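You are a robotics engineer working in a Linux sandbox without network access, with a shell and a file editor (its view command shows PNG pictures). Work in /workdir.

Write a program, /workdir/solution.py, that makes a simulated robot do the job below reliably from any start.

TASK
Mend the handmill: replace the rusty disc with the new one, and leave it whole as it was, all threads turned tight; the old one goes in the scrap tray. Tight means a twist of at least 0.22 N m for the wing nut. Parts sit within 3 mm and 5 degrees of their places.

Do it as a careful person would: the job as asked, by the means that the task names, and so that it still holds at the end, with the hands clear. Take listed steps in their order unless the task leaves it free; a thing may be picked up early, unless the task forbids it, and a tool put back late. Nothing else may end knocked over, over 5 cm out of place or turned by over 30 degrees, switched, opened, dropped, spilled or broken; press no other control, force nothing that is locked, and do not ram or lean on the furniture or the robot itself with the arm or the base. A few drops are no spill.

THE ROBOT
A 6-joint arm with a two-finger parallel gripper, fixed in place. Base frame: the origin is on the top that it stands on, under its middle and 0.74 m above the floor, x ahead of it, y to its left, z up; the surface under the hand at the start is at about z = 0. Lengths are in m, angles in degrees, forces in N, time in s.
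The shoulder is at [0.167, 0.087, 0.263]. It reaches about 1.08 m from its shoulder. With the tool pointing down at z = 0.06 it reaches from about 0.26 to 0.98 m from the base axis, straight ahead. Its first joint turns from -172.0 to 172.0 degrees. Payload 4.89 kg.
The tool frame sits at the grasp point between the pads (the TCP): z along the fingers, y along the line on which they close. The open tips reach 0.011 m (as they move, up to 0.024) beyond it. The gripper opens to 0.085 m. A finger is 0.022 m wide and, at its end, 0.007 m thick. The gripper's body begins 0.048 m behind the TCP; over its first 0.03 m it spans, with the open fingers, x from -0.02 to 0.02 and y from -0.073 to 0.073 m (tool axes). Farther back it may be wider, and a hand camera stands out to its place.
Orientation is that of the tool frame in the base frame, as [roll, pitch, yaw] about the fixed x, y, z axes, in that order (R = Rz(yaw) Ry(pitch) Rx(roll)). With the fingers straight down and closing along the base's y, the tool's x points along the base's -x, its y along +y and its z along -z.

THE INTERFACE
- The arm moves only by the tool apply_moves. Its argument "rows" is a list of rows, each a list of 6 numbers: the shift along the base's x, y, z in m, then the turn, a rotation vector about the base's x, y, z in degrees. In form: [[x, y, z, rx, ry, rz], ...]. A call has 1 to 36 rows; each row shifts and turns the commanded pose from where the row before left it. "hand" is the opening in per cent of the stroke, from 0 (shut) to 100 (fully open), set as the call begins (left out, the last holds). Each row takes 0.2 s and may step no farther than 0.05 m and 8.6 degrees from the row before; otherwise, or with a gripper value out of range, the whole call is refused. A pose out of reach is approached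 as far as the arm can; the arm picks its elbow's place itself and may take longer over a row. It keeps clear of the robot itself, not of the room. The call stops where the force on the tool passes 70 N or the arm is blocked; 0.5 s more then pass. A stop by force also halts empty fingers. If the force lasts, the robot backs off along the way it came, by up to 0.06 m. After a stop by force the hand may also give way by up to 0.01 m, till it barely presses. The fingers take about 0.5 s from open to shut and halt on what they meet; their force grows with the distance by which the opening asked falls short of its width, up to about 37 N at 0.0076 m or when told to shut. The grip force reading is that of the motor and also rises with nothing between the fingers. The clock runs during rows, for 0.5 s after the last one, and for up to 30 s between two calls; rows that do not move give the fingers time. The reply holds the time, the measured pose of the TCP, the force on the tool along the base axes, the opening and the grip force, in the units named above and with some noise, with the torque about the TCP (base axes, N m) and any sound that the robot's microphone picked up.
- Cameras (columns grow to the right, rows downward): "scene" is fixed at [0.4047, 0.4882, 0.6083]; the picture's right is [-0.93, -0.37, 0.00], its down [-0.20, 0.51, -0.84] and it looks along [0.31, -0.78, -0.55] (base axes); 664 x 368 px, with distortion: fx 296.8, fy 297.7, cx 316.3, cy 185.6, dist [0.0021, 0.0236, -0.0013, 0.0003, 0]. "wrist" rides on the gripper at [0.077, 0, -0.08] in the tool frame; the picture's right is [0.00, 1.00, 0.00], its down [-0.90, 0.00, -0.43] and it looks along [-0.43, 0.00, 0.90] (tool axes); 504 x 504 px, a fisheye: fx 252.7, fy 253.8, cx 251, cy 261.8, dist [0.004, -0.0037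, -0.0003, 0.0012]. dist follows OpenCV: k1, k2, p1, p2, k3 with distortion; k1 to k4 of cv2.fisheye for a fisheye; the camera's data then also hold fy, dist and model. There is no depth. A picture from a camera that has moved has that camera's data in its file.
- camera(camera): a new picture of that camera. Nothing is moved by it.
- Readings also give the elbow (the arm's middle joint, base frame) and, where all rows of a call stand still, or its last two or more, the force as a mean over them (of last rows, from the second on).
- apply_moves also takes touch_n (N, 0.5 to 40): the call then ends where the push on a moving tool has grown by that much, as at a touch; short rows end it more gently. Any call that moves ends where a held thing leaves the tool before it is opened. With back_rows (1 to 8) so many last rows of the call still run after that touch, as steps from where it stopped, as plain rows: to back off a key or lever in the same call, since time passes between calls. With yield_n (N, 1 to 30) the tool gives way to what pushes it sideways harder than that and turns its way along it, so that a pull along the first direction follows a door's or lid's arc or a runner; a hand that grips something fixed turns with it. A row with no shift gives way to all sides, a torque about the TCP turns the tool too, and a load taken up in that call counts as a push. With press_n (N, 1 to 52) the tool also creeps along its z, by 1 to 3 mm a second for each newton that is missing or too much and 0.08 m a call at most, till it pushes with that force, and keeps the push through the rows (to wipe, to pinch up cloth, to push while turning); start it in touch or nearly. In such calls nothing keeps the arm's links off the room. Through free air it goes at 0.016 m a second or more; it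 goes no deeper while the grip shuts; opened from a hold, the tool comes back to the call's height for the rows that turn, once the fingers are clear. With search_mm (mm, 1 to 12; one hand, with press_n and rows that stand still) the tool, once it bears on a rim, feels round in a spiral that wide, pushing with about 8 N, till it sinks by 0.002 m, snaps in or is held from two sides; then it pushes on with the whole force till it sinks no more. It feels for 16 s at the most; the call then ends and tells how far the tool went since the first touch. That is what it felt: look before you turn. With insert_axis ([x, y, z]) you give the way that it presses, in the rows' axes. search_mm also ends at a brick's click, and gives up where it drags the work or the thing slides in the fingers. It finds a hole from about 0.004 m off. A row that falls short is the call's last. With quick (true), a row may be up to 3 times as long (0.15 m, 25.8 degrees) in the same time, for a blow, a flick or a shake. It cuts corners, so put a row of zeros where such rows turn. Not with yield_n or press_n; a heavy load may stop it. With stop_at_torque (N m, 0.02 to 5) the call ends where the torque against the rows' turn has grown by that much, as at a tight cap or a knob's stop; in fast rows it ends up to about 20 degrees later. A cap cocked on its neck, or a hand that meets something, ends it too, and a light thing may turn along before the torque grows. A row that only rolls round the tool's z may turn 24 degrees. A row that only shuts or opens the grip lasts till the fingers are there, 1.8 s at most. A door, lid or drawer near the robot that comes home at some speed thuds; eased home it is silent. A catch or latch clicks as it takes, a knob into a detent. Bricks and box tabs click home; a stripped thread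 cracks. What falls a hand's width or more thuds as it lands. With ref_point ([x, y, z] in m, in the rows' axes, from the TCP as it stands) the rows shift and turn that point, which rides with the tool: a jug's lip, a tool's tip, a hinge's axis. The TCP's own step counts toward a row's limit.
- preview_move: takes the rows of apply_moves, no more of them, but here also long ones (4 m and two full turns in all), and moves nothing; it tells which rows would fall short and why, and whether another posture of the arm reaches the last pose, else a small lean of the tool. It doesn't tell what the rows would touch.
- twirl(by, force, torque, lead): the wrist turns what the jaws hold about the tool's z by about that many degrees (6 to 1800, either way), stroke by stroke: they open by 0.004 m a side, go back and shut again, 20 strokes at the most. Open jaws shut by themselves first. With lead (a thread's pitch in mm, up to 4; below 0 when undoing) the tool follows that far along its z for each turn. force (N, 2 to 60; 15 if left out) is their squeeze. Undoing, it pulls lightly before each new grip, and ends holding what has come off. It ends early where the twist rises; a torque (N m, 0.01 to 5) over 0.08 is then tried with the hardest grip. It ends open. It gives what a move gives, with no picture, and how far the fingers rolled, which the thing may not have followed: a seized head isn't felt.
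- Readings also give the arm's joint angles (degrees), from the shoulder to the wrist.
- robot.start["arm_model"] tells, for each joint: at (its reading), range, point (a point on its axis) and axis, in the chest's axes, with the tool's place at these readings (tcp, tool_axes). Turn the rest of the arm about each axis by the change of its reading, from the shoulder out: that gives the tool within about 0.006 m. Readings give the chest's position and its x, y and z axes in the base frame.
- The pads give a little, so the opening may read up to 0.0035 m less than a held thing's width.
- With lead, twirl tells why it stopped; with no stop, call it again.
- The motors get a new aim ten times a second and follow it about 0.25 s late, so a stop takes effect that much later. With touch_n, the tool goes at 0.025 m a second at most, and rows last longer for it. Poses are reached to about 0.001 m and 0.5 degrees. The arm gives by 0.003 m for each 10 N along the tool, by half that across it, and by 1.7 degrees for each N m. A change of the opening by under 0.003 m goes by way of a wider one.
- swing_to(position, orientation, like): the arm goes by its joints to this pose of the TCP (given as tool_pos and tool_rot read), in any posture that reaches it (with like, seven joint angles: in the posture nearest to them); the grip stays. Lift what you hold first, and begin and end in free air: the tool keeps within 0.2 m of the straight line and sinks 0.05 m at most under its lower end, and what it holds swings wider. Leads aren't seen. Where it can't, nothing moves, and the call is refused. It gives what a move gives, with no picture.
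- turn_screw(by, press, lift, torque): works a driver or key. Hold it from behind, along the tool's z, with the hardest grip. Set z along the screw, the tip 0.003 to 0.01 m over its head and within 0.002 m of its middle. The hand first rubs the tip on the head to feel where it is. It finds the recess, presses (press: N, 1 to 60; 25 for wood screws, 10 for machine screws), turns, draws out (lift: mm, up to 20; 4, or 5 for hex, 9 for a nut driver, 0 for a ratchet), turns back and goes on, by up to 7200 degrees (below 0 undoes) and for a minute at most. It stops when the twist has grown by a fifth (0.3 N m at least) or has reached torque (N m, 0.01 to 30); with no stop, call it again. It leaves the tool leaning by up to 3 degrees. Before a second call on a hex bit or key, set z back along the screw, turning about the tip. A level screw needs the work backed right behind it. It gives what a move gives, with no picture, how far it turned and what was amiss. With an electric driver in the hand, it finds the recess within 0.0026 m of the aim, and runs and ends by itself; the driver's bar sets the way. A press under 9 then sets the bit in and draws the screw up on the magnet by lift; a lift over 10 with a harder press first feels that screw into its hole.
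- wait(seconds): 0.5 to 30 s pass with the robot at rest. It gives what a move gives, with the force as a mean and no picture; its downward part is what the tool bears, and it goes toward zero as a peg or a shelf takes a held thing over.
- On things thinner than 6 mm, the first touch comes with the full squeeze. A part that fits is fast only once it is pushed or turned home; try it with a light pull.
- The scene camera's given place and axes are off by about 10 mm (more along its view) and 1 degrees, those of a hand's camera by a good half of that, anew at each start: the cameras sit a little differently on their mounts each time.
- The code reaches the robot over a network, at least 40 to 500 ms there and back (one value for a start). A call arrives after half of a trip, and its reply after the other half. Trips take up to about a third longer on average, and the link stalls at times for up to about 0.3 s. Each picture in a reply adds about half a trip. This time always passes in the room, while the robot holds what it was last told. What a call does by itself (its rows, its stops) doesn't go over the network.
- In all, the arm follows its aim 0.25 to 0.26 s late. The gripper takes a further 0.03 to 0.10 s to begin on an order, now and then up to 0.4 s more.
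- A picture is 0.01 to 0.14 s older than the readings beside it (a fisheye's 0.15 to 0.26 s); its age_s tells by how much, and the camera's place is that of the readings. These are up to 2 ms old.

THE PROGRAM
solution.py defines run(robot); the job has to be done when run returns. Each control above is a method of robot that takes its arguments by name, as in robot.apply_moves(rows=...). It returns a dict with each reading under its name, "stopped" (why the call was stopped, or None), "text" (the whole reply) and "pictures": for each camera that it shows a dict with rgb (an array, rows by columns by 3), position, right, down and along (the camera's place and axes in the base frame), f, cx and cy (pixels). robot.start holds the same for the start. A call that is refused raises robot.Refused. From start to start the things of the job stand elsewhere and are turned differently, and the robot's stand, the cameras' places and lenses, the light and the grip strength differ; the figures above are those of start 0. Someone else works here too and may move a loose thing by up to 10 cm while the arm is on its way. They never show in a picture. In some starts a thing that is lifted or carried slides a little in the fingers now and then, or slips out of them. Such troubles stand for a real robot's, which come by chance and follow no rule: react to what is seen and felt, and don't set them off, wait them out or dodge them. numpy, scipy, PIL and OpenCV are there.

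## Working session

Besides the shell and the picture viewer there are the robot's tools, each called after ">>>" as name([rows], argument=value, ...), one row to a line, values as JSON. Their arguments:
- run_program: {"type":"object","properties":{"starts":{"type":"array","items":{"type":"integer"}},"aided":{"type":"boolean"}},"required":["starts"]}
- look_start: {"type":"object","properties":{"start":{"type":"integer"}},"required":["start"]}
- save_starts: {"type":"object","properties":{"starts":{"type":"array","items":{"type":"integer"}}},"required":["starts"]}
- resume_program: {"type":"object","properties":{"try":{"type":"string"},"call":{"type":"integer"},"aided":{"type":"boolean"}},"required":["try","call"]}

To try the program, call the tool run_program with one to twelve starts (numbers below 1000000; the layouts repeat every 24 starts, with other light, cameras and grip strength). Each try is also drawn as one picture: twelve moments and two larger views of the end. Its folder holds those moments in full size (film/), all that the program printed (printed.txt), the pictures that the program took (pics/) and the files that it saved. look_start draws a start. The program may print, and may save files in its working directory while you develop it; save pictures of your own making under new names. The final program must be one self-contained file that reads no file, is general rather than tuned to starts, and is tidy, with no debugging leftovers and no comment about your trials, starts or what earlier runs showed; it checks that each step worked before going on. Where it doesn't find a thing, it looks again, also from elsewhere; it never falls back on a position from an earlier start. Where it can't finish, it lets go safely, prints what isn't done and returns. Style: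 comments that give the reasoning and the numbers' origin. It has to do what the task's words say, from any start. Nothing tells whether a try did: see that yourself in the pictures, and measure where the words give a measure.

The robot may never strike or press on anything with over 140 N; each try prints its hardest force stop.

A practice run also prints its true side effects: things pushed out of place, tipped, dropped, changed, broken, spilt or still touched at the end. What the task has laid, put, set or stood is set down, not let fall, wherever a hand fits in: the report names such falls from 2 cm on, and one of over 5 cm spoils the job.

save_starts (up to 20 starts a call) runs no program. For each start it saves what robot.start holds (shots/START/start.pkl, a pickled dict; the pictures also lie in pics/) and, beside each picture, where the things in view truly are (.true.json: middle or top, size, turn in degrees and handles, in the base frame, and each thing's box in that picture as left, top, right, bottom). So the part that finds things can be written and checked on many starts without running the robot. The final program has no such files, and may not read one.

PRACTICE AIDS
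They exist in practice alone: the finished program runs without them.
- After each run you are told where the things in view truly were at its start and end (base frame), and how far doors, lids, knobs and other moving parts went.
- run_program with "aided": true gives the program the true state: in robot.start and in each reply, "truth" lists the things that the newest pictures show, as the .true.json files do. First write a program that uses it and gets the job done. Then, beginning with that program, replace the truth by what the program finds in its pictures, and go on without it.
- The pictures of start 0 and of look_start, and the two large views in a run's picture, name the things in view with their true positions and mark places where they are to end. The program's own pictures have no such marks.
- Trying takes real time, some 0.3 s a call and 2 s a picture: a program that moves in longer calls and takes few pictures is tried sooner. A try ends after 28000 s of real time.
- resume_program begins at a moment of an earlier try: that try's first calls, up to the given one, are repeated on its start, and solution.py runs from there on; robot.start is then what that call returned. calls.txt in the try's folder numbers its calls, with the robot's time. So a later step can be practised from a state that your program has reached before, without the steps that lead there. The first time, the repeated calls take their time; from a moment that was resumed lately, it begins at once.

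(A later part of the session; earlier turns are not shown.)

View /tmp/sc0.png

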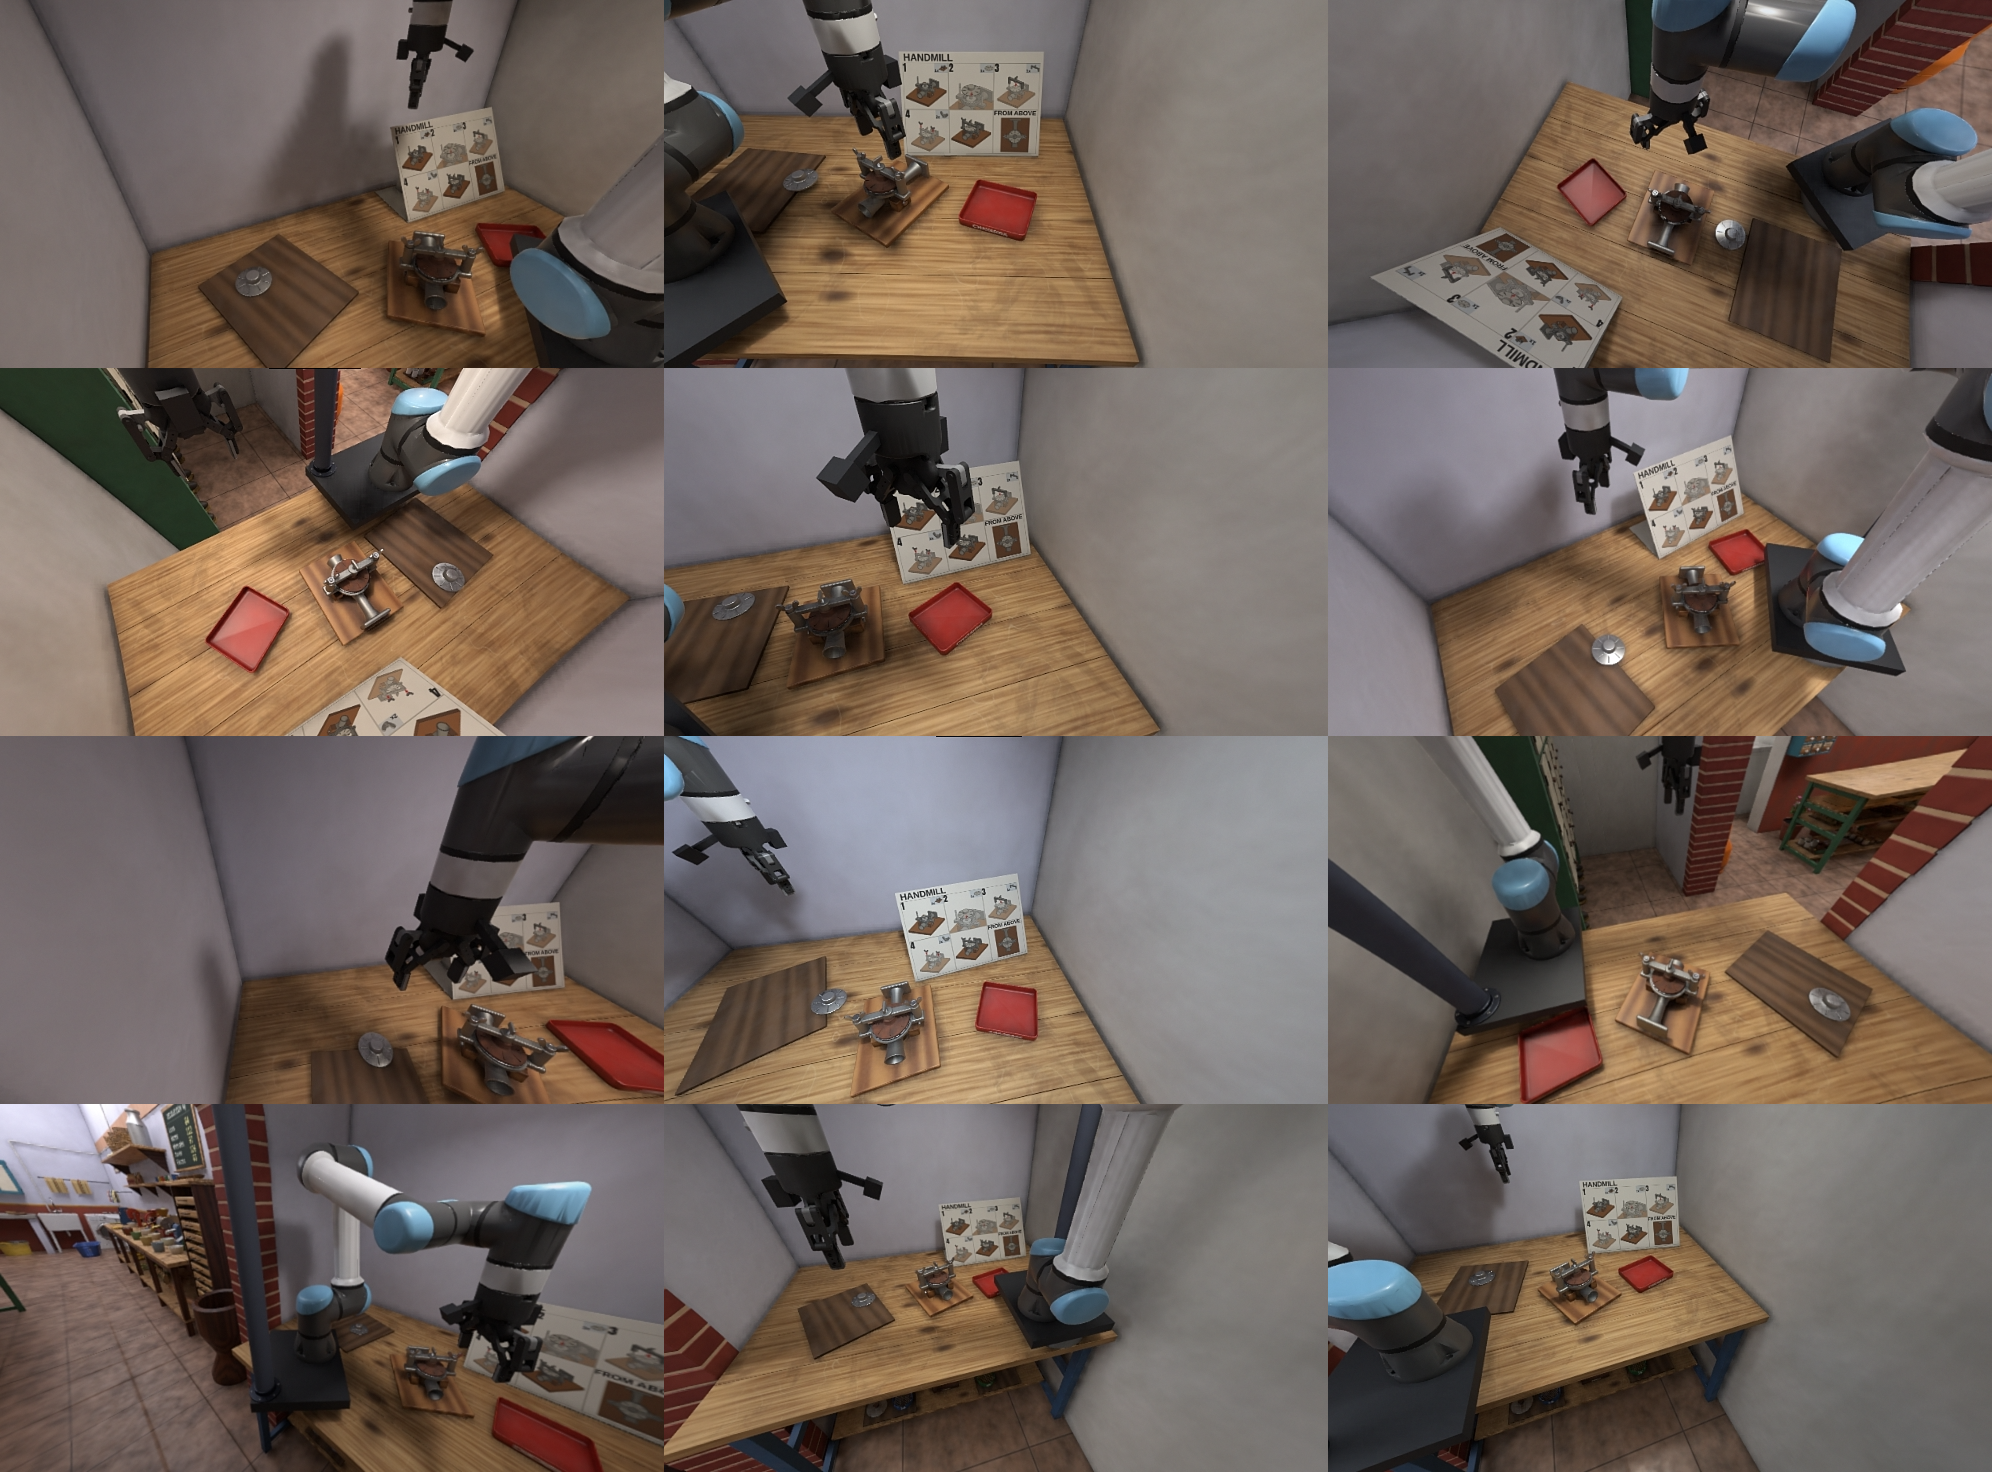

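View /tmp/wr0.png

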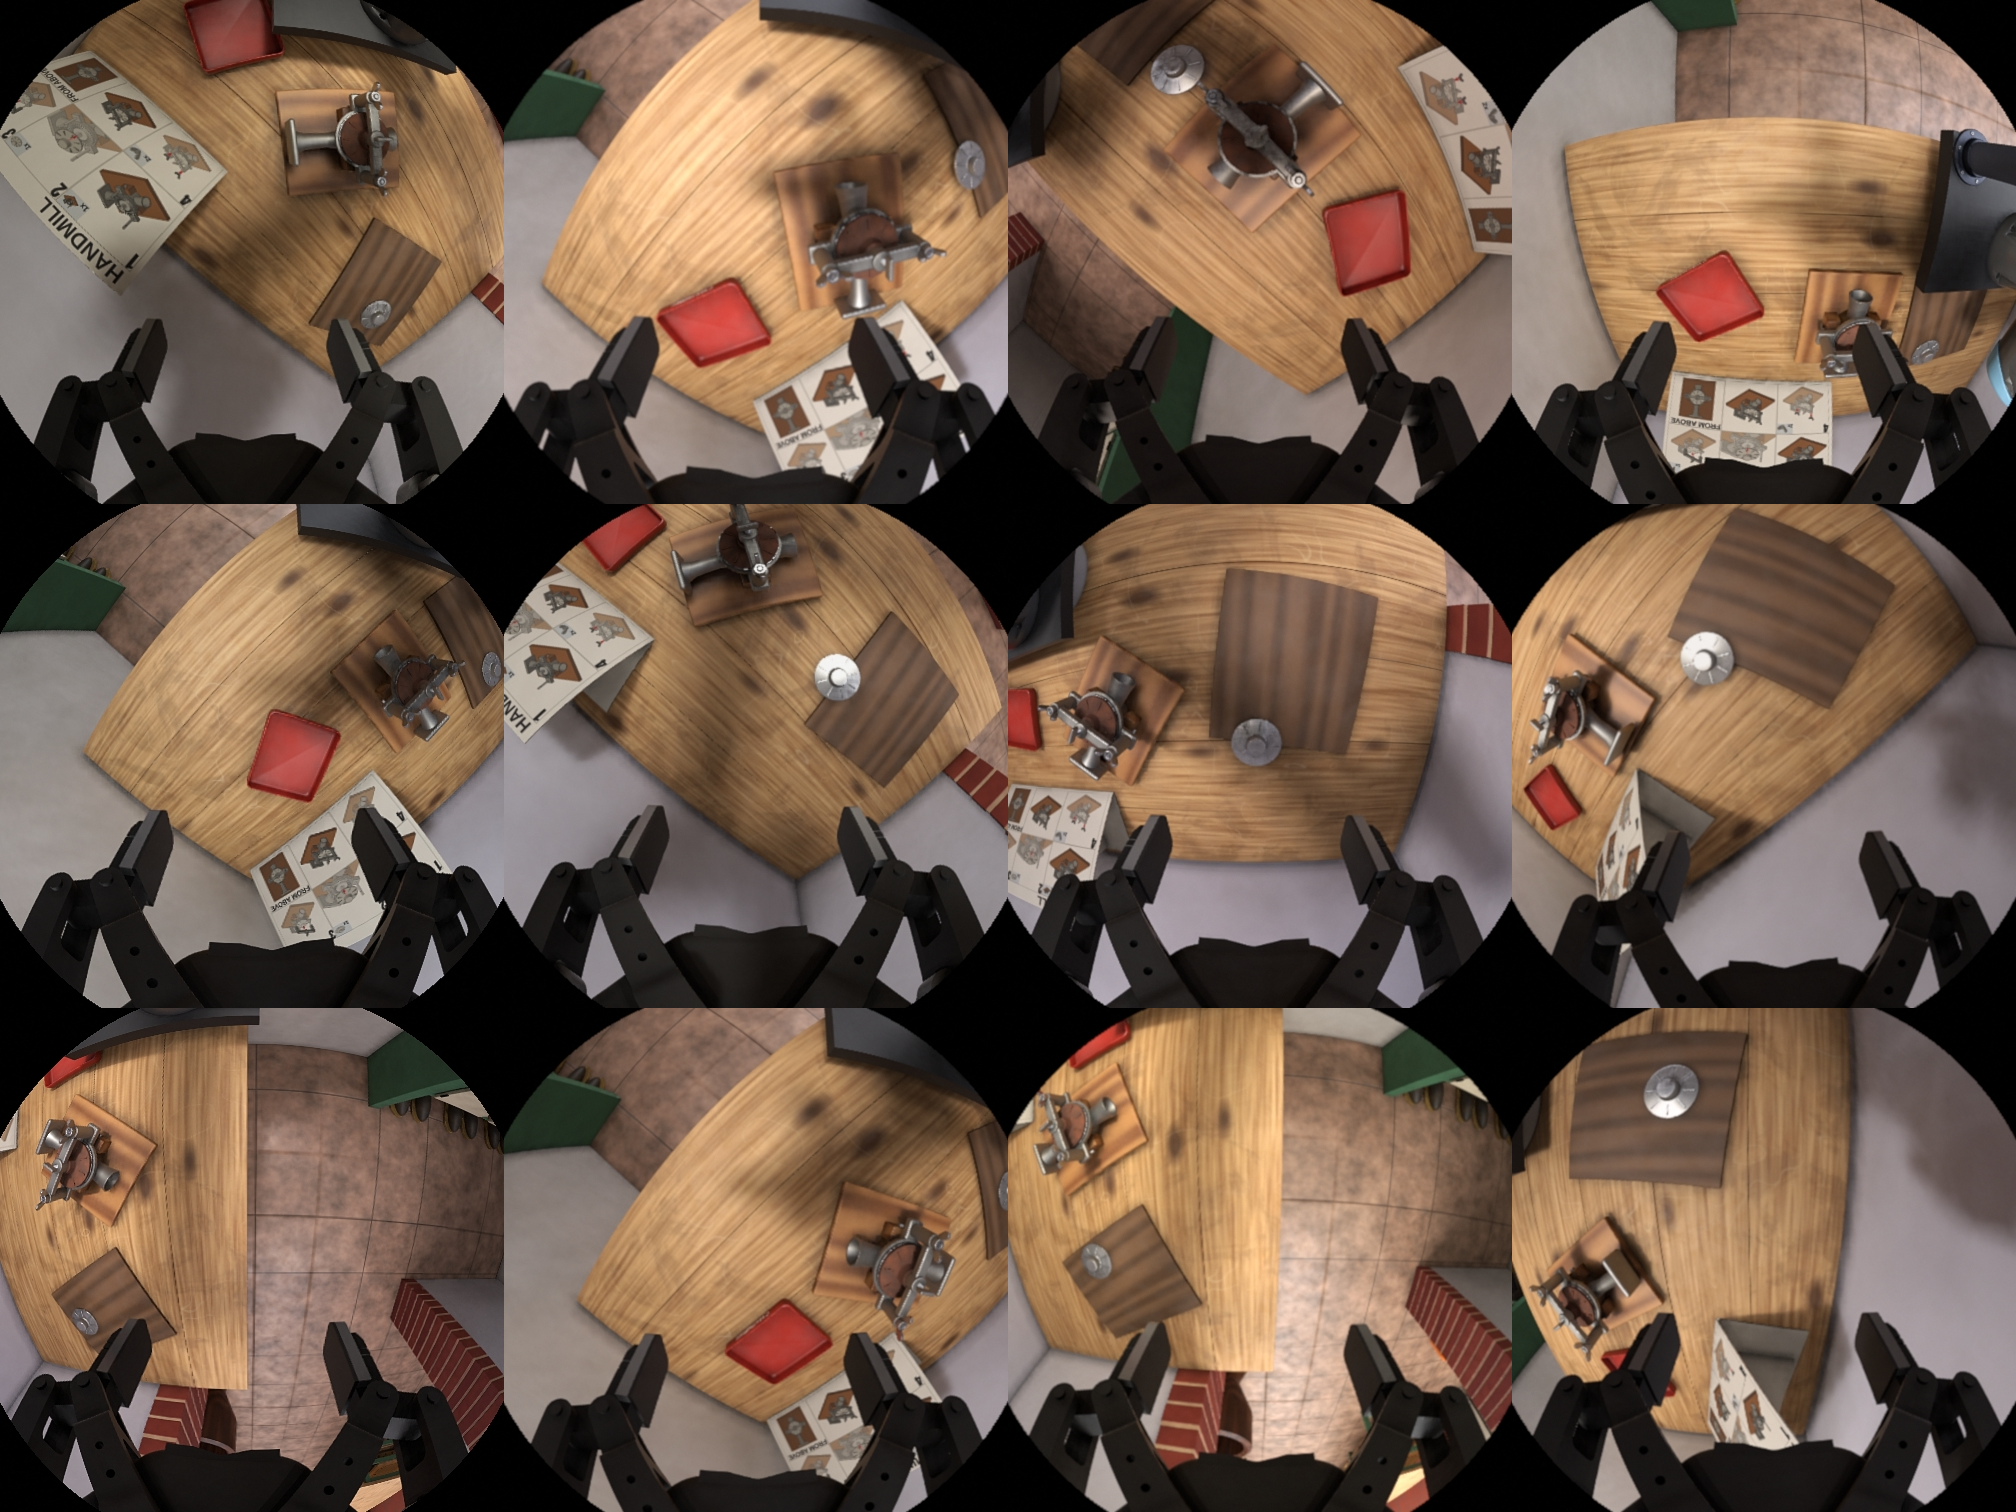

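```bash
mkdir -p /workdir/dev; cd /workdir; cat > dev/base.py <<'EOF'
import numpy as np, cv2, pickle
from scipy.spatial.transform import Rotation as Rot

def Rdown(yaw, lean=0.0):
    # tool pointing down, tool x at world angle yaw; lean turns about tool y
    c, s = np.cos(np.radians(yaw)), np.sin(np.radians(yaw))
    R = np.array([[c, s, 0], [s, -c, 0], [0, 0, -1.0]])
    return R @ Rot.from_euler('y', lean, degrees=True).as_matrix()

class Arm:
    def __init__(s, robot):
        s.r = robot; s.take(robot.start); s.cp = s.p.copy(); s.cR = s.R.copy(); s.pics=[]
    def take(s, o):
        if 'tool_pos' in o:
            s.o = o; s.p = np.array(o['tool_pos']); s.R = Rot.from_euler('xyz', o['tool_rot'], degrees=True).as_matrix()
        return o
    def rows(s, p, R=None, step=0.04, astep=8.0):
        R = s.cR if R is None else R
        d = np.array(p) - s.cp
        rv = Rot.from_matrix(R @ s.cR.T).as_rotvec(degrees=True)
        n = int(max(1, np.ceil(np.linalg.norm(d) / step), np.ceil(np.linalg.norm(rv) / astep)))
        return [list(map(float, np.r_[d, rv] / n))] * n
    def go(s, p, R=None, step=0.04, astep=8.0, still=0, **kw):
        rows = s.rows(p, R, step, astep) + [[0.0]*6]*still
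        while rows:
            o = s.take(s.r.apply_moves(rows=rows[:36], **kw)); rows = rows[36:]
            if o['stopped']:
                s.cp = s.p.copy(); s.cR = s.R.copy(); return o
        s.cp = np.array(p, float); s.cR = s.cR if R is None else R
        return o
    def pic(s, cam='wrist', tag=''):
        o = s.r.camera(camera=cam)
        p = o['pictures'][cam]; p = dict(p); p['tool'] = (s.p.copy(), s.R.copy()); p['tag']=tag; p['truth']=o.get('truth')
        s.pics.append(p)
        return p
    def save(s):
        pickle.dump(s.pics, open('pics.pkl', 'wb'))
def show(tag, o):
    print(tag, '|', o['text'].replace('\n', '; ').split('; joint angles')[0], '| stopped:', o['stopped'], {k: v for k, v in o.items() if k not in ('text','pictures','truth','stopped','time','tool_pos','tool_rot','force','wrist_torque','finger_gap','gripper_force','elbow','chest position','chest axes')})
EOF
cat dev/base.py > solution.py; cat >> solution.py <<'EOF'
def run(robot):
    a = Arm(robot)
    T = robot.start['truth']; print(T)
    T = T['things'] if isinstance(T, dict) else T
    y = [t for t in T if t['name'] == 'mill yoke'][0]
    c = np.array(y['centre']); 
    lf = [t for t in T if t['name'] == 'mill leaflet'][0]
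    def view(target, yaw, dist, lean):
        R = Rdown(yaw, lean)
        along = R @ np.array([-0.43, 0, 0.9])
        up = R @ np.array([0.9, 0, 0.43])
        d = along*0.97 + up*0.2
        p = np.array(target) - d*dist - R @ np.array([0.077, 0, -0.08])
        o = a.go(p, R, still=1); show('view', o); print(o['pictures'].keys())
        a.pic()
    view(c, 188, 0.2, 14)
    print(a.o['text'])
    view(c, 188, 0.17, -15)
    view(c, 98, 0.18, -10)
    view(c, 98, 0.18, -35)
    a.go(a.cp+[0,0,0.1])
    view(lf['centre'], 134, 0.26, -40)
    view(np.array(lf['centre'])+[0.07,0.07,0.03], 134, 0.2, -40)
    view(np.array(lf['centre'])+[-0.07,-0.07,0.03], 134, 0.2, -40)
    a.save()
EOF
```

```text
(no output)
```

>>> run_program(starts=[0], aided=true)

```text
start 0: the program ran to its end; ended at 20 s after 15 calls; force stops 0; side effects: none; picture: runs/003_start0/film.png
truly, at the start (base frame, m): handmill body middle [0.326, -0.073, 0.07], turned -172.0 degrees; new disc middle [0.732, 0.078, 0.023], turned 100.0 degrees; mill yoke middle [0.325, -0.064, 0.117], turned -172.0 degrees; wing nut middle [0.388, -0.054, 0.14], turned -172.0 degrees; wing nut middle [0.261, -0.073, 0.14], turned -172.0 degrees; rusty disc middle [0.325, -0.064, 0.099], turned -172.0 degrees; scrap tray top [0.109, -0.283, 0.004], turned -164.0 degrees; mill leaflet middle [0.314, -0.506, 0.133], turned -136.0 degrees
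truly, at the end (base frame, m): handmill body middle [0.326, -0.073, 0.07], turned -172.0 degrees; new disc middle [0.732, 0.078, 0.023], turned 100.0 degrees; mill yoke middle [0.325, -0.064, 0.117], turned -172.0 degrees; wing nut middle [0.388, -0.054, 0.14], turned -172.0 degrees; wing nut middle [0.261, -0.073, 0.14], turned -172.0 degrees; rusty disc middle [0.325, -0.064, 0.099], turned -172.0 degrees; mill leaflet middle [0.314, -0.506, 0.133], turned -136.0 degrees; scrap tray middle [0.109, -0.283, 0.014], turned -164.0 degrees
dict_keys([])
time: 2.2
tool_pos: [0.3799, -0.0572, 0.218]
tool_rot: [179.9, -14.1, -172.0]
force: [0.9, 0.1, -0.6]
wrist_torque: [-0.04, -0.02, -0.02]
finger_gap: 0.085
gripper_force: 0.1
joint angles: [-28.0, -9.8, 0.0, 132.0, 110.7, 98.1, -35.2]
elbow: [-0.0035, 0.0415, 0.6815]
joints allow a turn about the tool's z of: [210.0, -140.0]
chest position: [-0.0001, 0.0001, 0.2628]
chest axes: [[1.0, 0.0001, 0.0], [-0.0001, 1.0, 0.0], [0.0, 0.0, 1.0]]
view | time: 4.3; tool_pos: [0.3388, -0.0623, 0.2068]; tool_rot: [-179.8, 14.9, -171.8]; force: [-0.4, 0.9, -0.2]; wrist_torque: [-0.01, -0.01, 0.0]; finger_gap: 0.085; gripper_force: 0.0 | stopped: None {'joint angles': [-53.9, -39.7, 0.0, 154.1, 121.7, 76.9, -61.2], "joints allow a turn about the tool's z of": [230.0, -110.0]}
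dict_keys([])
view | time: 8.1; tool_pos: [0.3284, -0.0822, 0.2139]; tool_rot: [180.0, 10.1, 97.9]; force: [0.1, -0.4, 0.2]; wrist_torque: [-0.01, 0.0, 0.0]; finger_gap: 0.085; gripper_force: 0.1 | stopped: None {'joint angles': [-39.0, -29.8, 0.0, 149.2, 126.8, 96.9, 42.7], "joints allow a turn about the tool's z of": [130.0, -210.0]}
dict_keys([])
view | time: 10.2; tool_pos: [0.3219, -0.039, 0.2122]; tool_rot: [179.8, 35.0, 98.2]; force: [-0.2, 0.2, 0.0]; wrist_torque: [0.02, 0.0, 0.0]; finger_gap: 0.085; gripper_force: 0.0 | stopped: None {'joint angles': [-8.8, -22.6, 0.0, 155.1, 144.3, 123.2, 69.4], "joints allow a turn about the tool's z of": [100.0, -240.0]}
dict_keys([])
view | time: 15.1; tool_pos: [0.2462, -0.4367, 0.2717]; tool_rot: [-179.7, 39.9, 134.1]; force: [-0.2, 0.2, 0.0]; wrist_torque: [0.01, -0.01, 0.01]; finger_gap: 0.085; gripper_force: 0.1 | stopped: None {'joint angles': [-100.0, -9.3, 0.0, 142.7, 159.7, 58.9, -46.6], "joints allow a turn about the tool's z of": [220.0, -120.0]}
dict_keys([])
view | time: 17.0; tool_pos: [0.3506, -0.4007, 0.268]; tool_rot: [-179.6, 39.8, 134.1]; force: [-0.2, 0.3, -0.1]; wrist_torque: [0.0, 0.02, 0.0]; finger_gap: 0.085; gripper_force: 0.0 | stopped: None {'joint angles': [-80.6, -4.3, 0.0, 141.9, 172.3, 69.0, -27.9], "joints allow a turn about the tool's z of": [200.0, -140.0]}
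dict_keys([])
view | time: 19.2; tool_pos: [0.2098, -0.5415, 0.267]; tool_rot: [-179.9, 39.9, 134.2]; force: [-0.1, -0.3, 0.8]; wrist_torque: [0.01, 0.01, 0.01]; finger_gap: 0.085; gripper_force: 0.0 | stopped: None {'joint angles': [-102.5, 5.5, 0.0, 129.1, 159.4, 57.7, -49.3], "joints allow a turn about the tool's z of": [220.0, -120.0]}
dict_keys([])
```

```bash
cd /workdir; ls -R runs/003_start0 | head -60; cat runs/003_start0/calls.txt | cut -c1-200 | head -5; python3 -c "
import pickle,numpy as np,cv2
P=pickle.load(open('runs/003_start0/pics.pkl','rb'))
im=[cv2.resize(p['rgb'][20:380,72:432],None,fx=2,fy=2,interpolation=cv2.INTER_CUBIC) for p in P]
cv2.imwrite('/tmp/a.png',np.vstack([np.hstack(im[:2]),np.hstack(im[2:4])])[:,:,::-1])
cv2.imwrite('/tmp/b.png',np.hstack([cv2.rotate(i,cv2.ROTATE_180) for i in im[5:7]])[:,:,::-1])
"
```

```text
runs/003_start0:
calls.txt
film
film.png
pics
pics.pkl
printed.txt
solution.py

runs/003_start0/film:
00_0s.png
01_0s.png
02_8s.png
03_8s.png
04_8s.png
05_8s.png
06_15s.png
07_15s.png
08_15s.png
09_15s.png
10_20s.png
11_20s.png

runs/003_start0/pics:
000_scene.json
000_scene.png
000_wrist.json
000_wrist.png
002_wrist.json
002_wrist.png
004_wrist.json
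004_wrist.png
007_wrist.json
007_wrist.png
009_wrist.json
009_wrist.png
013_wrist.json
013_wrist.png
015_wrist.json
015_wrist.png
017_wrist.json
017_wrist.png
1 2.2 s apply_moves
2 2.5 s camera
3 4.3 s apply_moves
4 4.7 s camera
5 8.1 s apply_moves
```

View /tmp/a.png

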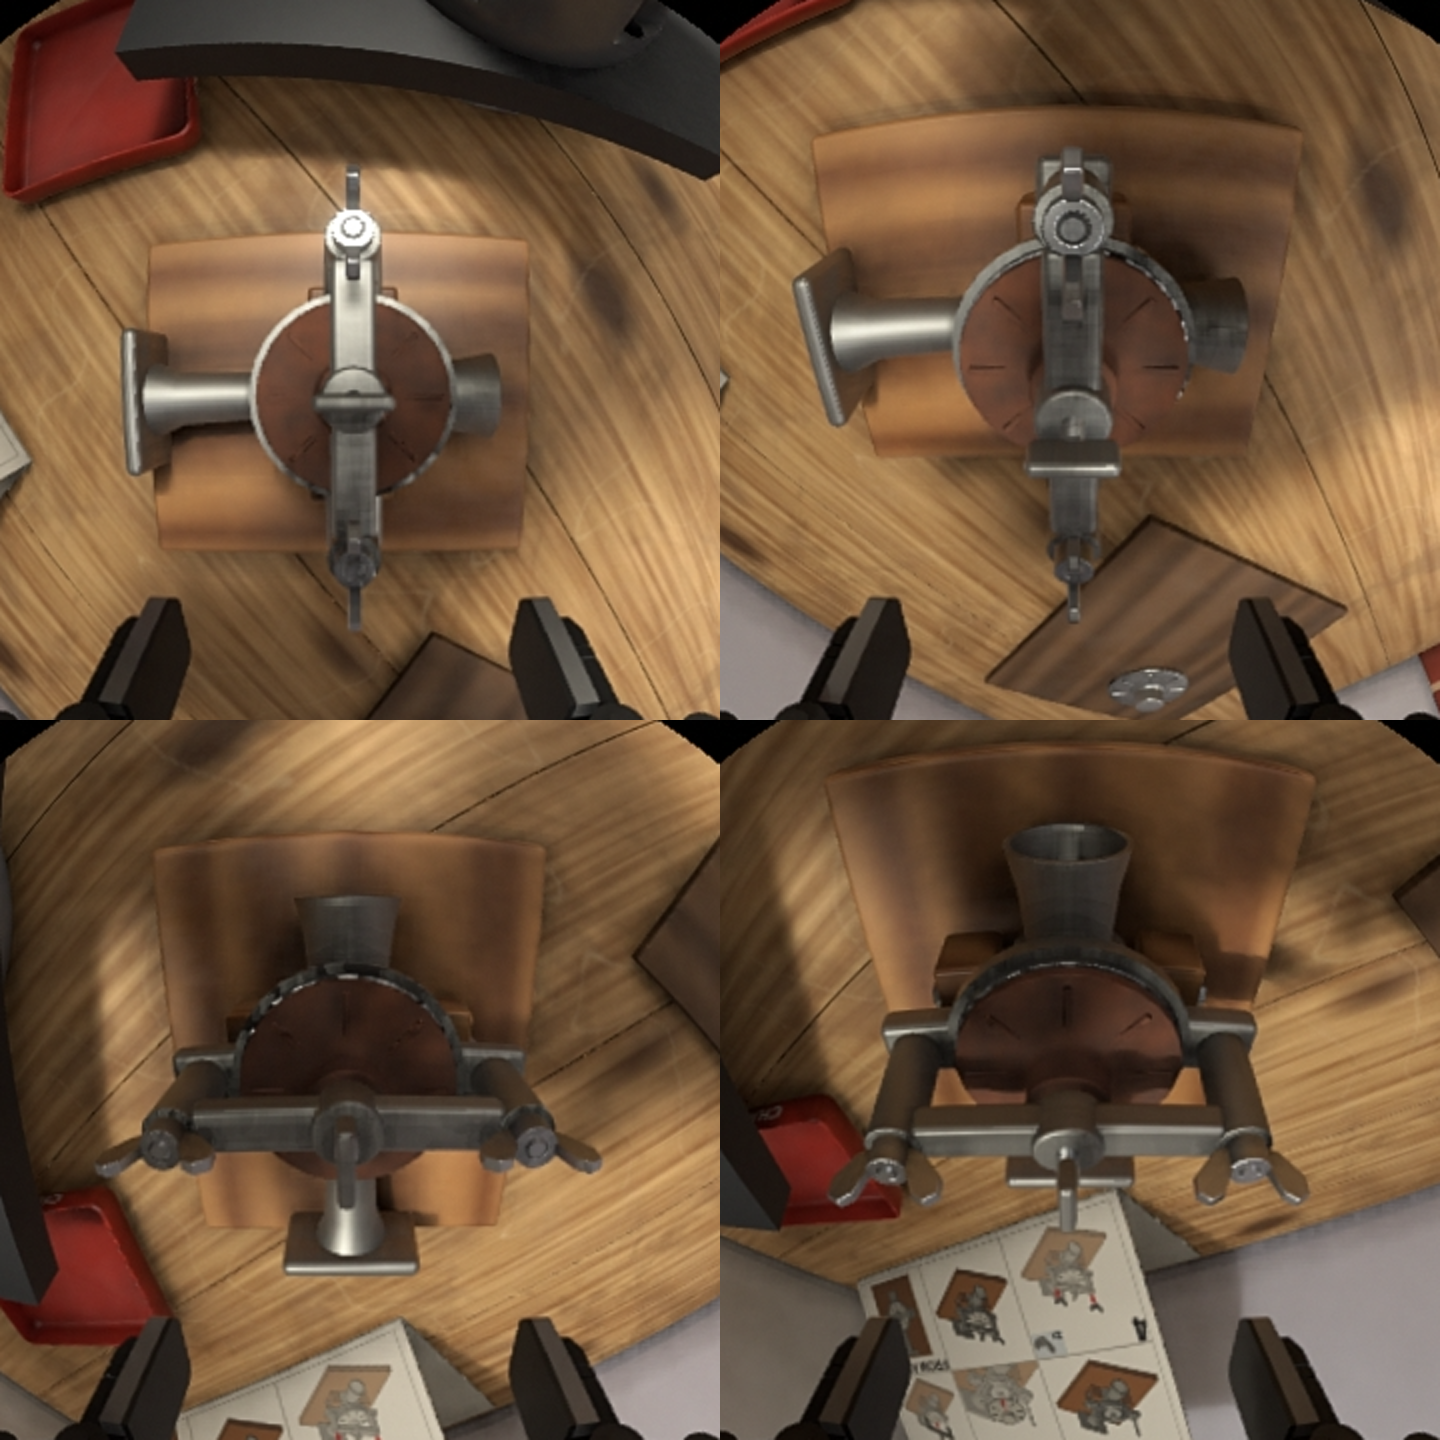

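View /tmp/b.png

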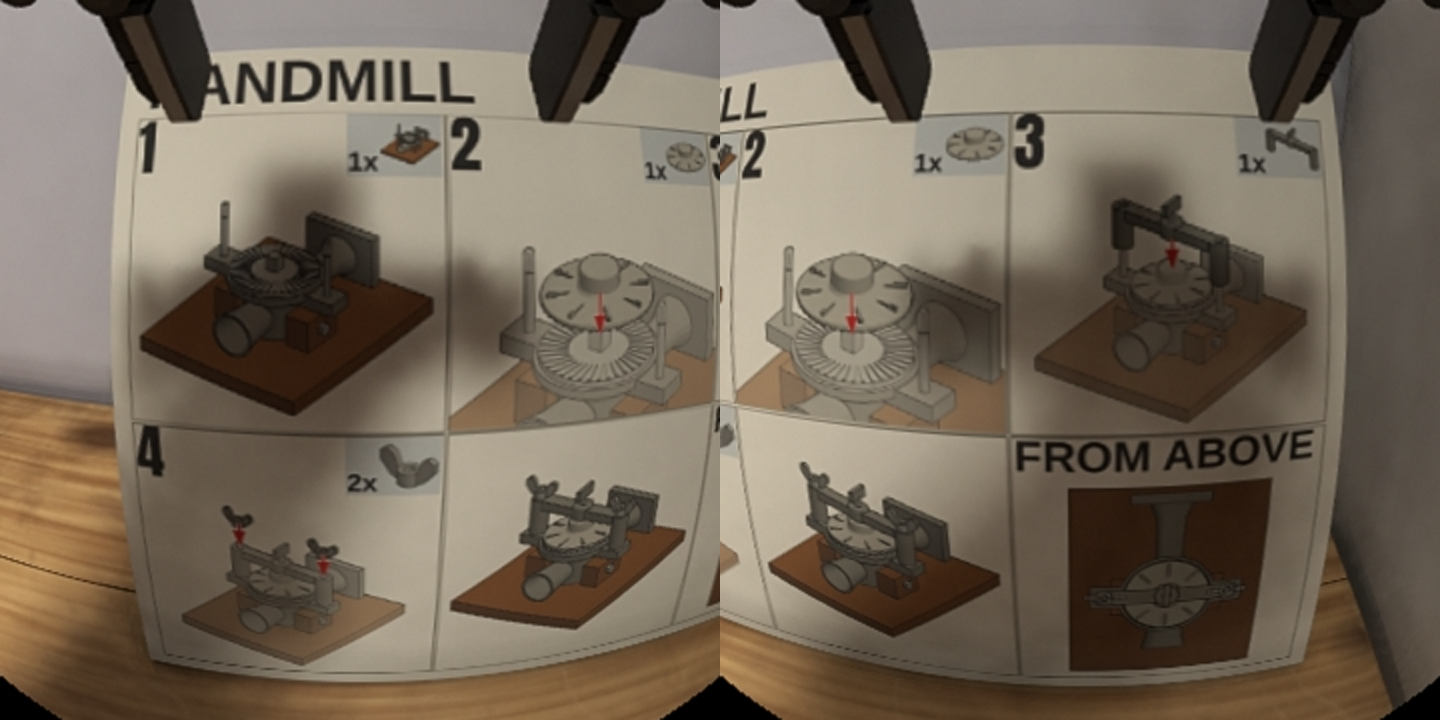

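```bash
cd /workdir; cat >> dev/base.py <<'EOF'
def show(tag, o):
    L = [l for l in o['text'].split('\n') if not l.startswith(('elbow','chest','joints allow','joint angles'))]
    print(tag, '|', '; '.join(L).replace('tool_','').replace('wrist_',''), '| j7', o['joint angles'][-1], '| stopped:', o['stopped'])
def truth(o, name):
    T = o['truth']; T = T['things'] if isinstance(T, dict) else T
    return [t for t in T if t['name'] == name]
def tr(a, *names):
    p = a.pic()
    seen=set()
    for n in names:
        for t in truth(p, n): print('   T', n, t['centre'], t['yaw'], t['tilt'], t['foot_top_z'])
    return p
EOF
cat dev/base.py > solution.py; cat >> solution.py <<'EOF'
def run(robot):
    a = Arm(robot)
    n = truth(robot.start, 'wing nut')[0]
    c = np.array([0.3883,-0.0548,0.14])
    a.go(c+[0,0,0.06], Rdown(98), hand=70)
    tr(a, 'wing nut')
    show('down', a.go(c+[0,0,0.016], step=0.01, still=2))
    tr(a, 'wing nut')
    o = a.take(robot.twirl(by=-360, force=30, lead=-1.25)); show('tw', o)
    tr(a, 'wing nut')
    for i in range(4):
        o = a.take(robot.twirl(by=-720, force=20, lead=-1.25)); show('tw', o)
        tr(a, 'wing nut')
        if o['finger_gap']<0.043 and o['gripper_force']>5: break
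    a.save()
EOF
```

```text
(no output)
```

>>> run_program(starts=[0], aided=true)

```text
start 0: the program ran to its end; ended at 182 s after 12 calls; force stops 0; side effects: cm nut0 is still touched; picture: runs/004_start0/film.png
truly, at the start (base frame, m): handmill body middle [0.326, -0.073, 0.07], turned -172.0 degrees; new disc middle [0.732, 0.078, 0.023], turned 100.0 degrees; mill yoke middle [0.325, -0.064, 0.117], turned -172.0 degrees; wing nut middle [0.388, -0.054, 0.14], turned -172.0 degrees; wing nut middle [0.261, -0.073, 0.14], turned -172.0 degrees; rusty disc middle [0.325, -0.064, 0.099], turned -172.0 degrees; scrap tray top [0.109, -0.283, 0.004], turned -164.0 degrees; mill leaflet middle [0.314, -0.506, 0.133], turned -136.0 degrees
truly, at the end (base frame, m): handmill body middle [0.326, -0.073, 0.07], turned -171.0 degrees; new disc middle [0.732, 0.078, 0.023], turned 100.0 degrees; mill yoke middle [0.325, -0.063, 0.117], turned -171.0 degrees; wing nut middle [0.388, -0.054, 0.153], turned -152.0 degrees; wing nut middle [0.262, -0.073, 0.14], turned -171.0 degrees; rusty disc middle [0.325, -0.063, 0.099], turned -171.0 degrees; scrap tray top [0.109, -0.283, 0.004], turned -164.0 degrees; mill parts board middle [0.669, 0.076, 0.005], turned -113.0 degrees; scrap tray middle [0.109, -0.283, 0.014], turned -164.0 degrees
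   T wing nut [0.388, -0.054, 0.14] -172.0 0 [0.128, 0.152]
   T wing nut [0.261, -0.073, 0.14] -172.0 0 [0.128, 0.152]
down | time: 5.3; pos: [0.388, -0.0554, 0.1558]; rot: [179.8, 0.0, 98.1]; force: [0.9, -0.2, -0.2]; mean force: [-0.1, -0.01, -0.05]; torque: [0.0, -0.03, 0.01]; finger_gap: 0.0601; gripper_force: 0.0 | j7 48.5 | stopped: None
   T wing nut [0.388, -0.054, 0.14] -172.0 0 [0.128, 0.152]
   T wing nut [0.261, -0.073, 0.14] -172.0 0 [0.128, 0.152]
tw | time: 30.2; pos: [0.3882, -0.0539, 0.1579]; rot: [-180.0, 0.3, -82.1]; force: [0.0, -0.1, -0.9]; mean force: [0.1, -0.19, 0.0]; torque: [0.01, 0.0, 0.02]; finger_gap: 0.0615; gripper_force: 0.0; fingers rolled: -360.0; strokes: 3 | j7 -131.2 | stopped: None
   T wing nut [0.388, -0.054, 0.141] -172.0 0 [0.129, 0.153]
   T wing nut [0.262, -0.073, 0.14] -172.0 0 [0.128, 0.152]
tw | time: 89.8; pos: [0.3883, -0.0532, 0.162]; rot: [179.3, -0.1, -82.1]; force: [0.8, -0.3, -0.3]; mean force: [0.04, -0.05, -0.18]; torque: [0.02, 0.0, 0.0]; finger_gap: 0.0615; gripper_force: 0.1; fingers rolled: -720.0; strokes: 5 | j7 -130.4 | stopped: None
   T wing nut [0.388, -0.054, 0.144] -171.0 0 [0.132, 0.156]
   T wing nut [0.262, -0.073, 0.14] -172.0 0 [0.128, 0.152]
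tw | time: 150.4; pos: [0.3883, -0.0535, 0.1647]; rot: [179.9, -0.3, -81.9]; force: [0.4, -0.3, -0.3]; mean force: [-0.05, -0.07, -0.03]; torque: [0.01, 0.0, 0.01]; finger_gap: 0.0615; gripper_force: 0.0; fingers rolled: -720.0; strokes: 5 | j7 -130.9 | stopped: None
   T wing nut [0.388, -0.054, 0.146] -172.0 0 [0.134, 0.158]
   T wing nut [0.262, -0.073, 0.14] -171.0 0 [0.128, 0.152]
tw | time: 181.7; pos: [0.388, -0.0536, 0.1718]; rot: [180.0, -0.3, -61.9]; force: [-0.4, 0.5, -0.4]; torque: [0.01, -0.01, 0.0]; finger_gap: 0.0421; gripper_force: 36.6; fingers rolled: -380.0; strokes: 3; stopped: it has come off its thread and is still held | j7 -151.0 | stopped: it has come off its thread and is still held
   T wing nut [0.388, -0.054, 0.153] -152.0 1 [0.14, 0.165]
   T wing nut [0.262, -0.073, 0.14] -171.0 0 [0.128, 0.152]
```

```bash
cd /workdir; cat runs/004_start0/calls.txt | tr '\n' ';'; cat dev/base.py > solution.py; cat >> solution.py <<'EOF'
def view(a, target, yaw, dist, lean, **kw):
    R = Rdown(yaw, lean)
    along = R @ np.array([-0.43, 0, 0.9]); up = R @ np.array([0.9, 0, 0.43])
    d = along*0.97 + up*0.2
    p = np.array(target) - d*dist - R @ np.array([0.077, 0, -0.08])
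    o = a.go(p, R, still=1, **kw)
    return a.pic()
def run(robot):
    a = Arm(robot)
    print(robot.start.keys())
    if not hasattr(a,'p'): pass
    a.go(a.p+[0,0,0.05], step=0.02)
    tr(a, 'wing nut')
    a.go([0.6,0.0,0.22], Rdown(-100))
    a.go([0.6,0.0,0.22], Rdown(180))
    a.go([0.64,0.0,0.07])
    tr(a, 'wing nut')
    show('set', a.go([0.64,0.0,0.03], step=0.004, touch_n=3))
    tr(a, 'wing nut')
    show('open', a.go(a.cp, still=3, hand=70))
    a.go(a.cp+[0,0,0.06])
    tr(a, 'wing nut')
    c=[0.64,0,0.022]
    view(a, c, 180, 0.135, 14, hand=100)
    view(a, c, 180, 0.135, -30)
    view(a, c, 180, 0.135, -50)
    a.go(a.cp+[0,0,0.06])
    view(a, [0.732,0.078,0.03], 180, 0.15, 14)
    view(a, [0.732,0.078,0.03], 180, 0.15, -40)
    a.go(a.cp+[0,0,0.2])
    # second nut
    c = np.array([0.2617,-0.0731,0.14])
    a.go(c+[0,0,0.09], Rdown(98.5), hand=70)
    tr(a, 'wing nut')
    show('down', a.go(c+[0,0,0.016], step=0.01, still=2))
    for i in range(3):
        o = a.take(robot.twirl(by=-1800, force=15, lead=-1.25)); show('tw', o)
        tr(a, 'wing nut')
        if o['stopped']: break
    a.save()
EOF
```

```text
1 2.8 s apply_moves;2 3.1 s camera;3 5.3 s apply_moves;4 5.5 s camera;5 30.2 s twirl;6 30.5 s camera;7 89.8 s twirl;8 90.1 s camera;9 150.4 s twirl;10 150.7 s camera;11 181.7 s twirl;12 182.0 s camera;
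```

>>> resume_program(try="runs/004_start0", call=11, aided=true)

```text
start 0: the program ran to its end; ended at 218 s after 28 calls; force stops 0; side effects: none; picture: runs/005_start0/film.png
truly, at the start (base frame, m): handmill body middle [0.326, -0.073, 0.07], turned -172.0 degrees; new disc middle [0.732, 0.078, 0.023], turned 100.0 degrees; mill yoke middle [0.325, -0.064, 0.117], turned -172.0 degrees; wing nut middle [0.388, -0.054, 0.14], turned -172.0 degrees; wing nut middle [0.261, -0.073, 0.14], turned -172.0 degrees; rusty disc middle [0.325, -0.064, 0.099], turned -172.0 degrees; scrap tray top [0.109, -0.283, 0.004], turned -164.0 degrees; mill leaflet middle [0.314, -0.506, 0.133], turned -136.0 degrees
truly, at the end (base frame, m): handmill body middle [0.327, -0.073, 0.07], turned -171.0 degrees; new disc middle [0.732, 0.078, 0.023], turned 100.0 degrees; mill yoke middle [0.325, -0.063, 0.117], turned -171.0 degrees; wing nut middle [0.639, 0.001, 0.022], turned 91.0 degrees; wing nut middle [0.262, -0.072, 0.14], turned -171.0 degrees; rusty disc middle [0.325, -0.063, 0.099], turned -171.0 degrees; scrap tray middle [0.109, -0.283, 0.014], turned -164.0 degrees; mill leaflet middle [0.314, -0.506, 0.133], turned -136.0 degrees
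dict_keys(['stopped', 'text', 'time', 'tool_pos', 'tool_rot', 'force', 'wrist_torque', 'finger_gap', 'gripper_force', 'joint angles', 'elbow', 'chest position', 'chest axes', 'fingers rolled', 'strokes', 'truth', 'pictures', 'arm_model'])
   T wing nut [0.389, -0.053, 0.203] -152.0 0 [0.191, 0.215]
   T wing nut [0.262, -0.072, 0.14] -171.0 0 [0.128, 0.152]
   T wing nut [0.639, 0.0, 0.054] 91.0 1 [0.042, 0.066]
   T wing nut [0.262, -0.072, 0.14] -171.0 0 [0.128, 0.152]
set | time: 191.0; pos: [0.6396, 0.0009, 0.0387]; rot: [179.9, 0.1, -179.6]; force: [-0.7, -0.3, 0.9]; torque: [-0.01, 0.01, -0.02]; finger_gap: 0.0421; gripper_force: 36.6; stopped in row 11: the force on the tool changed by as much as was asked; the commanded pose now lies on the row's line, as far along as the tool got | j7 -13.7 | stopped: stopped in row 11: the force on the tool changed by as much as was asked; the commanded pose now lies on the row's line, as far along as the tool got
   T wing nut [0.639, 0.001, 0.022] 91.0 0 [0.01, 0.034]
   T wing nut [0.262, -0.072, 0.14] -171.0 0 [0.128, 0.152]
open | time: 193.2; pos: [0.6396, 0.0009, 0.0386]; rot: [179.9, 0.1, -179.6]; force: [-0.3, -0.2, 0.2]; mean force: [0.01, 0.05, 0.01]; torque: [0.01, -0.03, -0.01]; finger_gap: 0.0596; gripper_force: 0.1 | j7 -13.7 | stopped: None
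   T wing nut [0.639, 0.001, 0.022] 91.0 0 [0.01, 0.034]
   T wing nut [0.262, -0.072, 0.14] -171.0 0 [0.128, 0.152]
   T wing nut [0.639, 0.001, 0.022] 91.0 0 [0.01, 0.034]
   T wing nut [0.262, -0.072, 0.14] -171.0 0 [0.128, 0.152]
down | time: 215.1; pos: [0.2606, -0.0721, 0.2049]; rot: [179.9, 0.1, 98.6]; force: [-0.4, -0.2, -0.1]; torque: [0.0, 0.01, 0.03]; finger_gap: 0.0591; gripper_force: 0.1; out of reach, approached as far as the arm can: row 4 (row 4: the arm would meet the robot's body; short by 0.009 m and 0.0 degrees); hardest press of base, trunk or arm so far: 45 N; stops so far: 1 | j7 22.6 | stopped: None
tw | time: 217.7; pos: [0.2606, -0.072, 0.2048]; rot: [179.9, 0.1, 98.6]; force: [0.4, 0.0, 0.8]; mean force: [-0.19, 0.0, -0.11]; torque: [0.03, -0.01, -0.01]; finger_gap: 0.0001; gripper_force: 29.3; hardest press of base, trunk or arm so far: 45 N; stops so far: 1; fingers rolled: 0.0; strokes: 0; stopped: the jaws are shut, and hold nothing | j7 22.6 | stopped: the jaws are shut, and hold nothing
   T wing nut [0.639, 0.001, 0.022] 91.0 0 [0.01, 0.034]
   T wing nut [0.262, -0.072, 0.14] -171.0 0 [0.128, 0.152]
```

View /workdir/runs/005_start0/film.png

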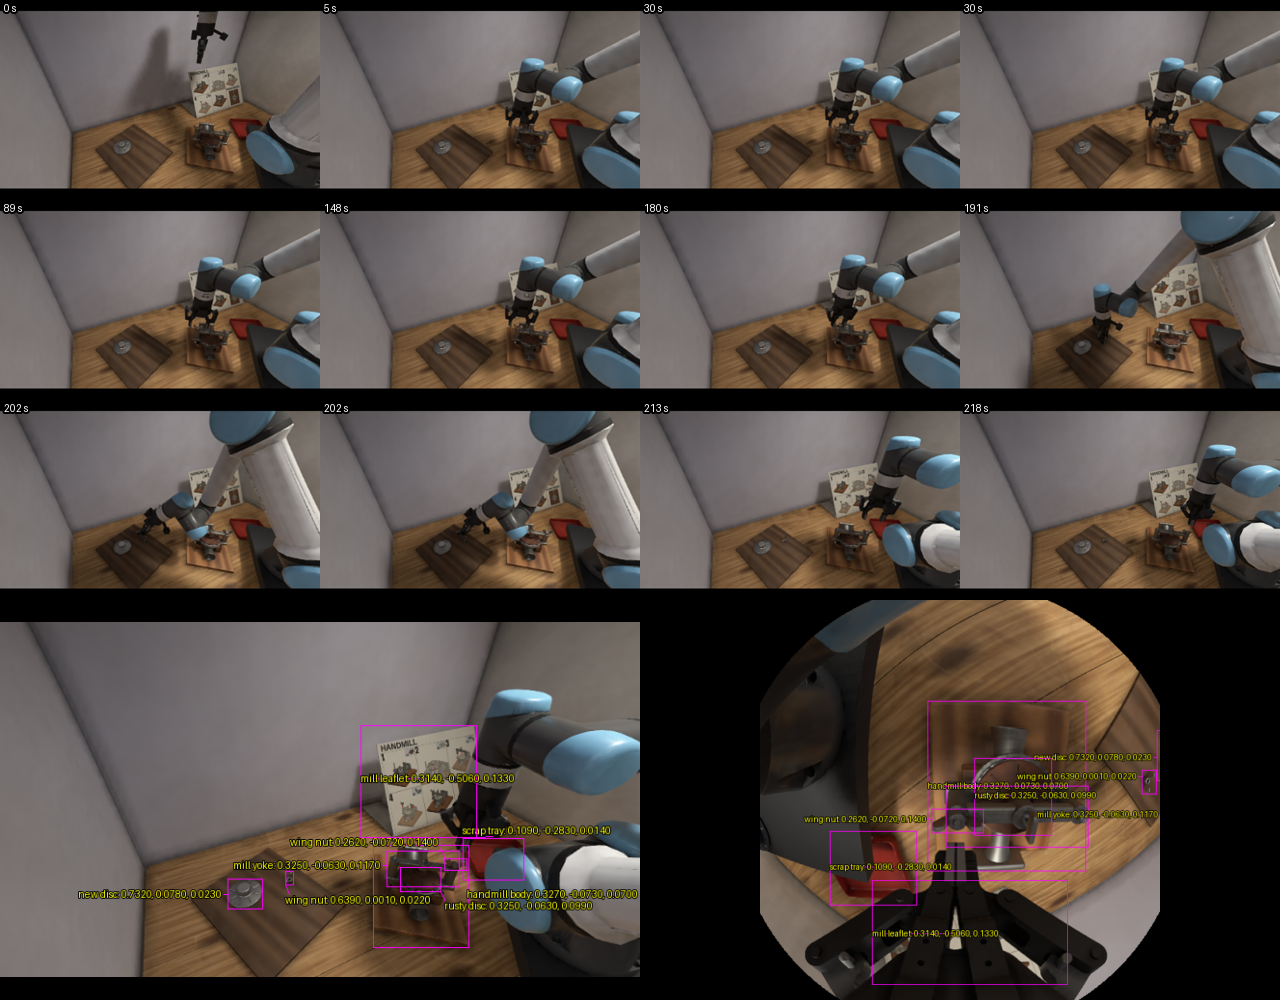

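```bash
cd /workdir; cat runs/005_start0/calls.txt | tr '\n' ';'; python3 -c "
import pickle,numpy as np,cv2
P=pickle.load(open('runs/005_start0/pics.pkl','rb'))
print(len(P))
def cr(p,x,y,w): return cv2.resize(p['rgb'][y-w:y+w,x-w:x+w],(400,400),interpolation=cv2.INTER_CUBIC)
im=[cr(P[0],252,330,100),cr(P[1],252,330,100),cr(P[4],252,210,60),cr(P[5],252,210,60),cr(P[6],252,210,60),cr(P[7],252,210,100),cr(P[8],252,210,100),cr(P[9],252,250,150)]
cv2.imwrite('/tmp/a.png',np.vstack([np.hstack(im[:4]),np.hstack(im[4:])])[:,:,::-1])
"
```

```text
1 2.8 s apply_moves;2 3.1 s camera;3 5.3 s apply_moves;4 5.4 s camera;5 30.1 s twirl;6 30.2 s camera;7 88.8 s twirl;8 89.0 s camera;9 148.3 s twirl;10 148.5 s camera;11 179.5 s twirl;12 180.8 s apply_moves;13 181.1 s camera;14 183.3 s apply_moves;15 186.3 s apply_moves;16 187.8 s apply_moves;17 188.0 s camera;18 191.0 s apply_moves;19 191.3 s camera;20 193.2 s apply_moves;21 194.3 s apply_moves;22 194.6 s camera;23 196.1 s apply_moves;24 196.3 s camera;25 198.6 s apply_moves;26 198.9 s camera;27 201.2 s apply_moves;28 201.4 s camera;29 202.7 s apply_moves;30 205.2 s apply_moves;31 205.4 s camera;32 207.8 s apply_moves;33 208.1 s camera;34 209.9 s apply_moves;35 213.2 s apply_moves;36 213.5 s camera;37 215.1 s apply_moves;38 217.7 s twirl;39 217.9 s camera;11
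```

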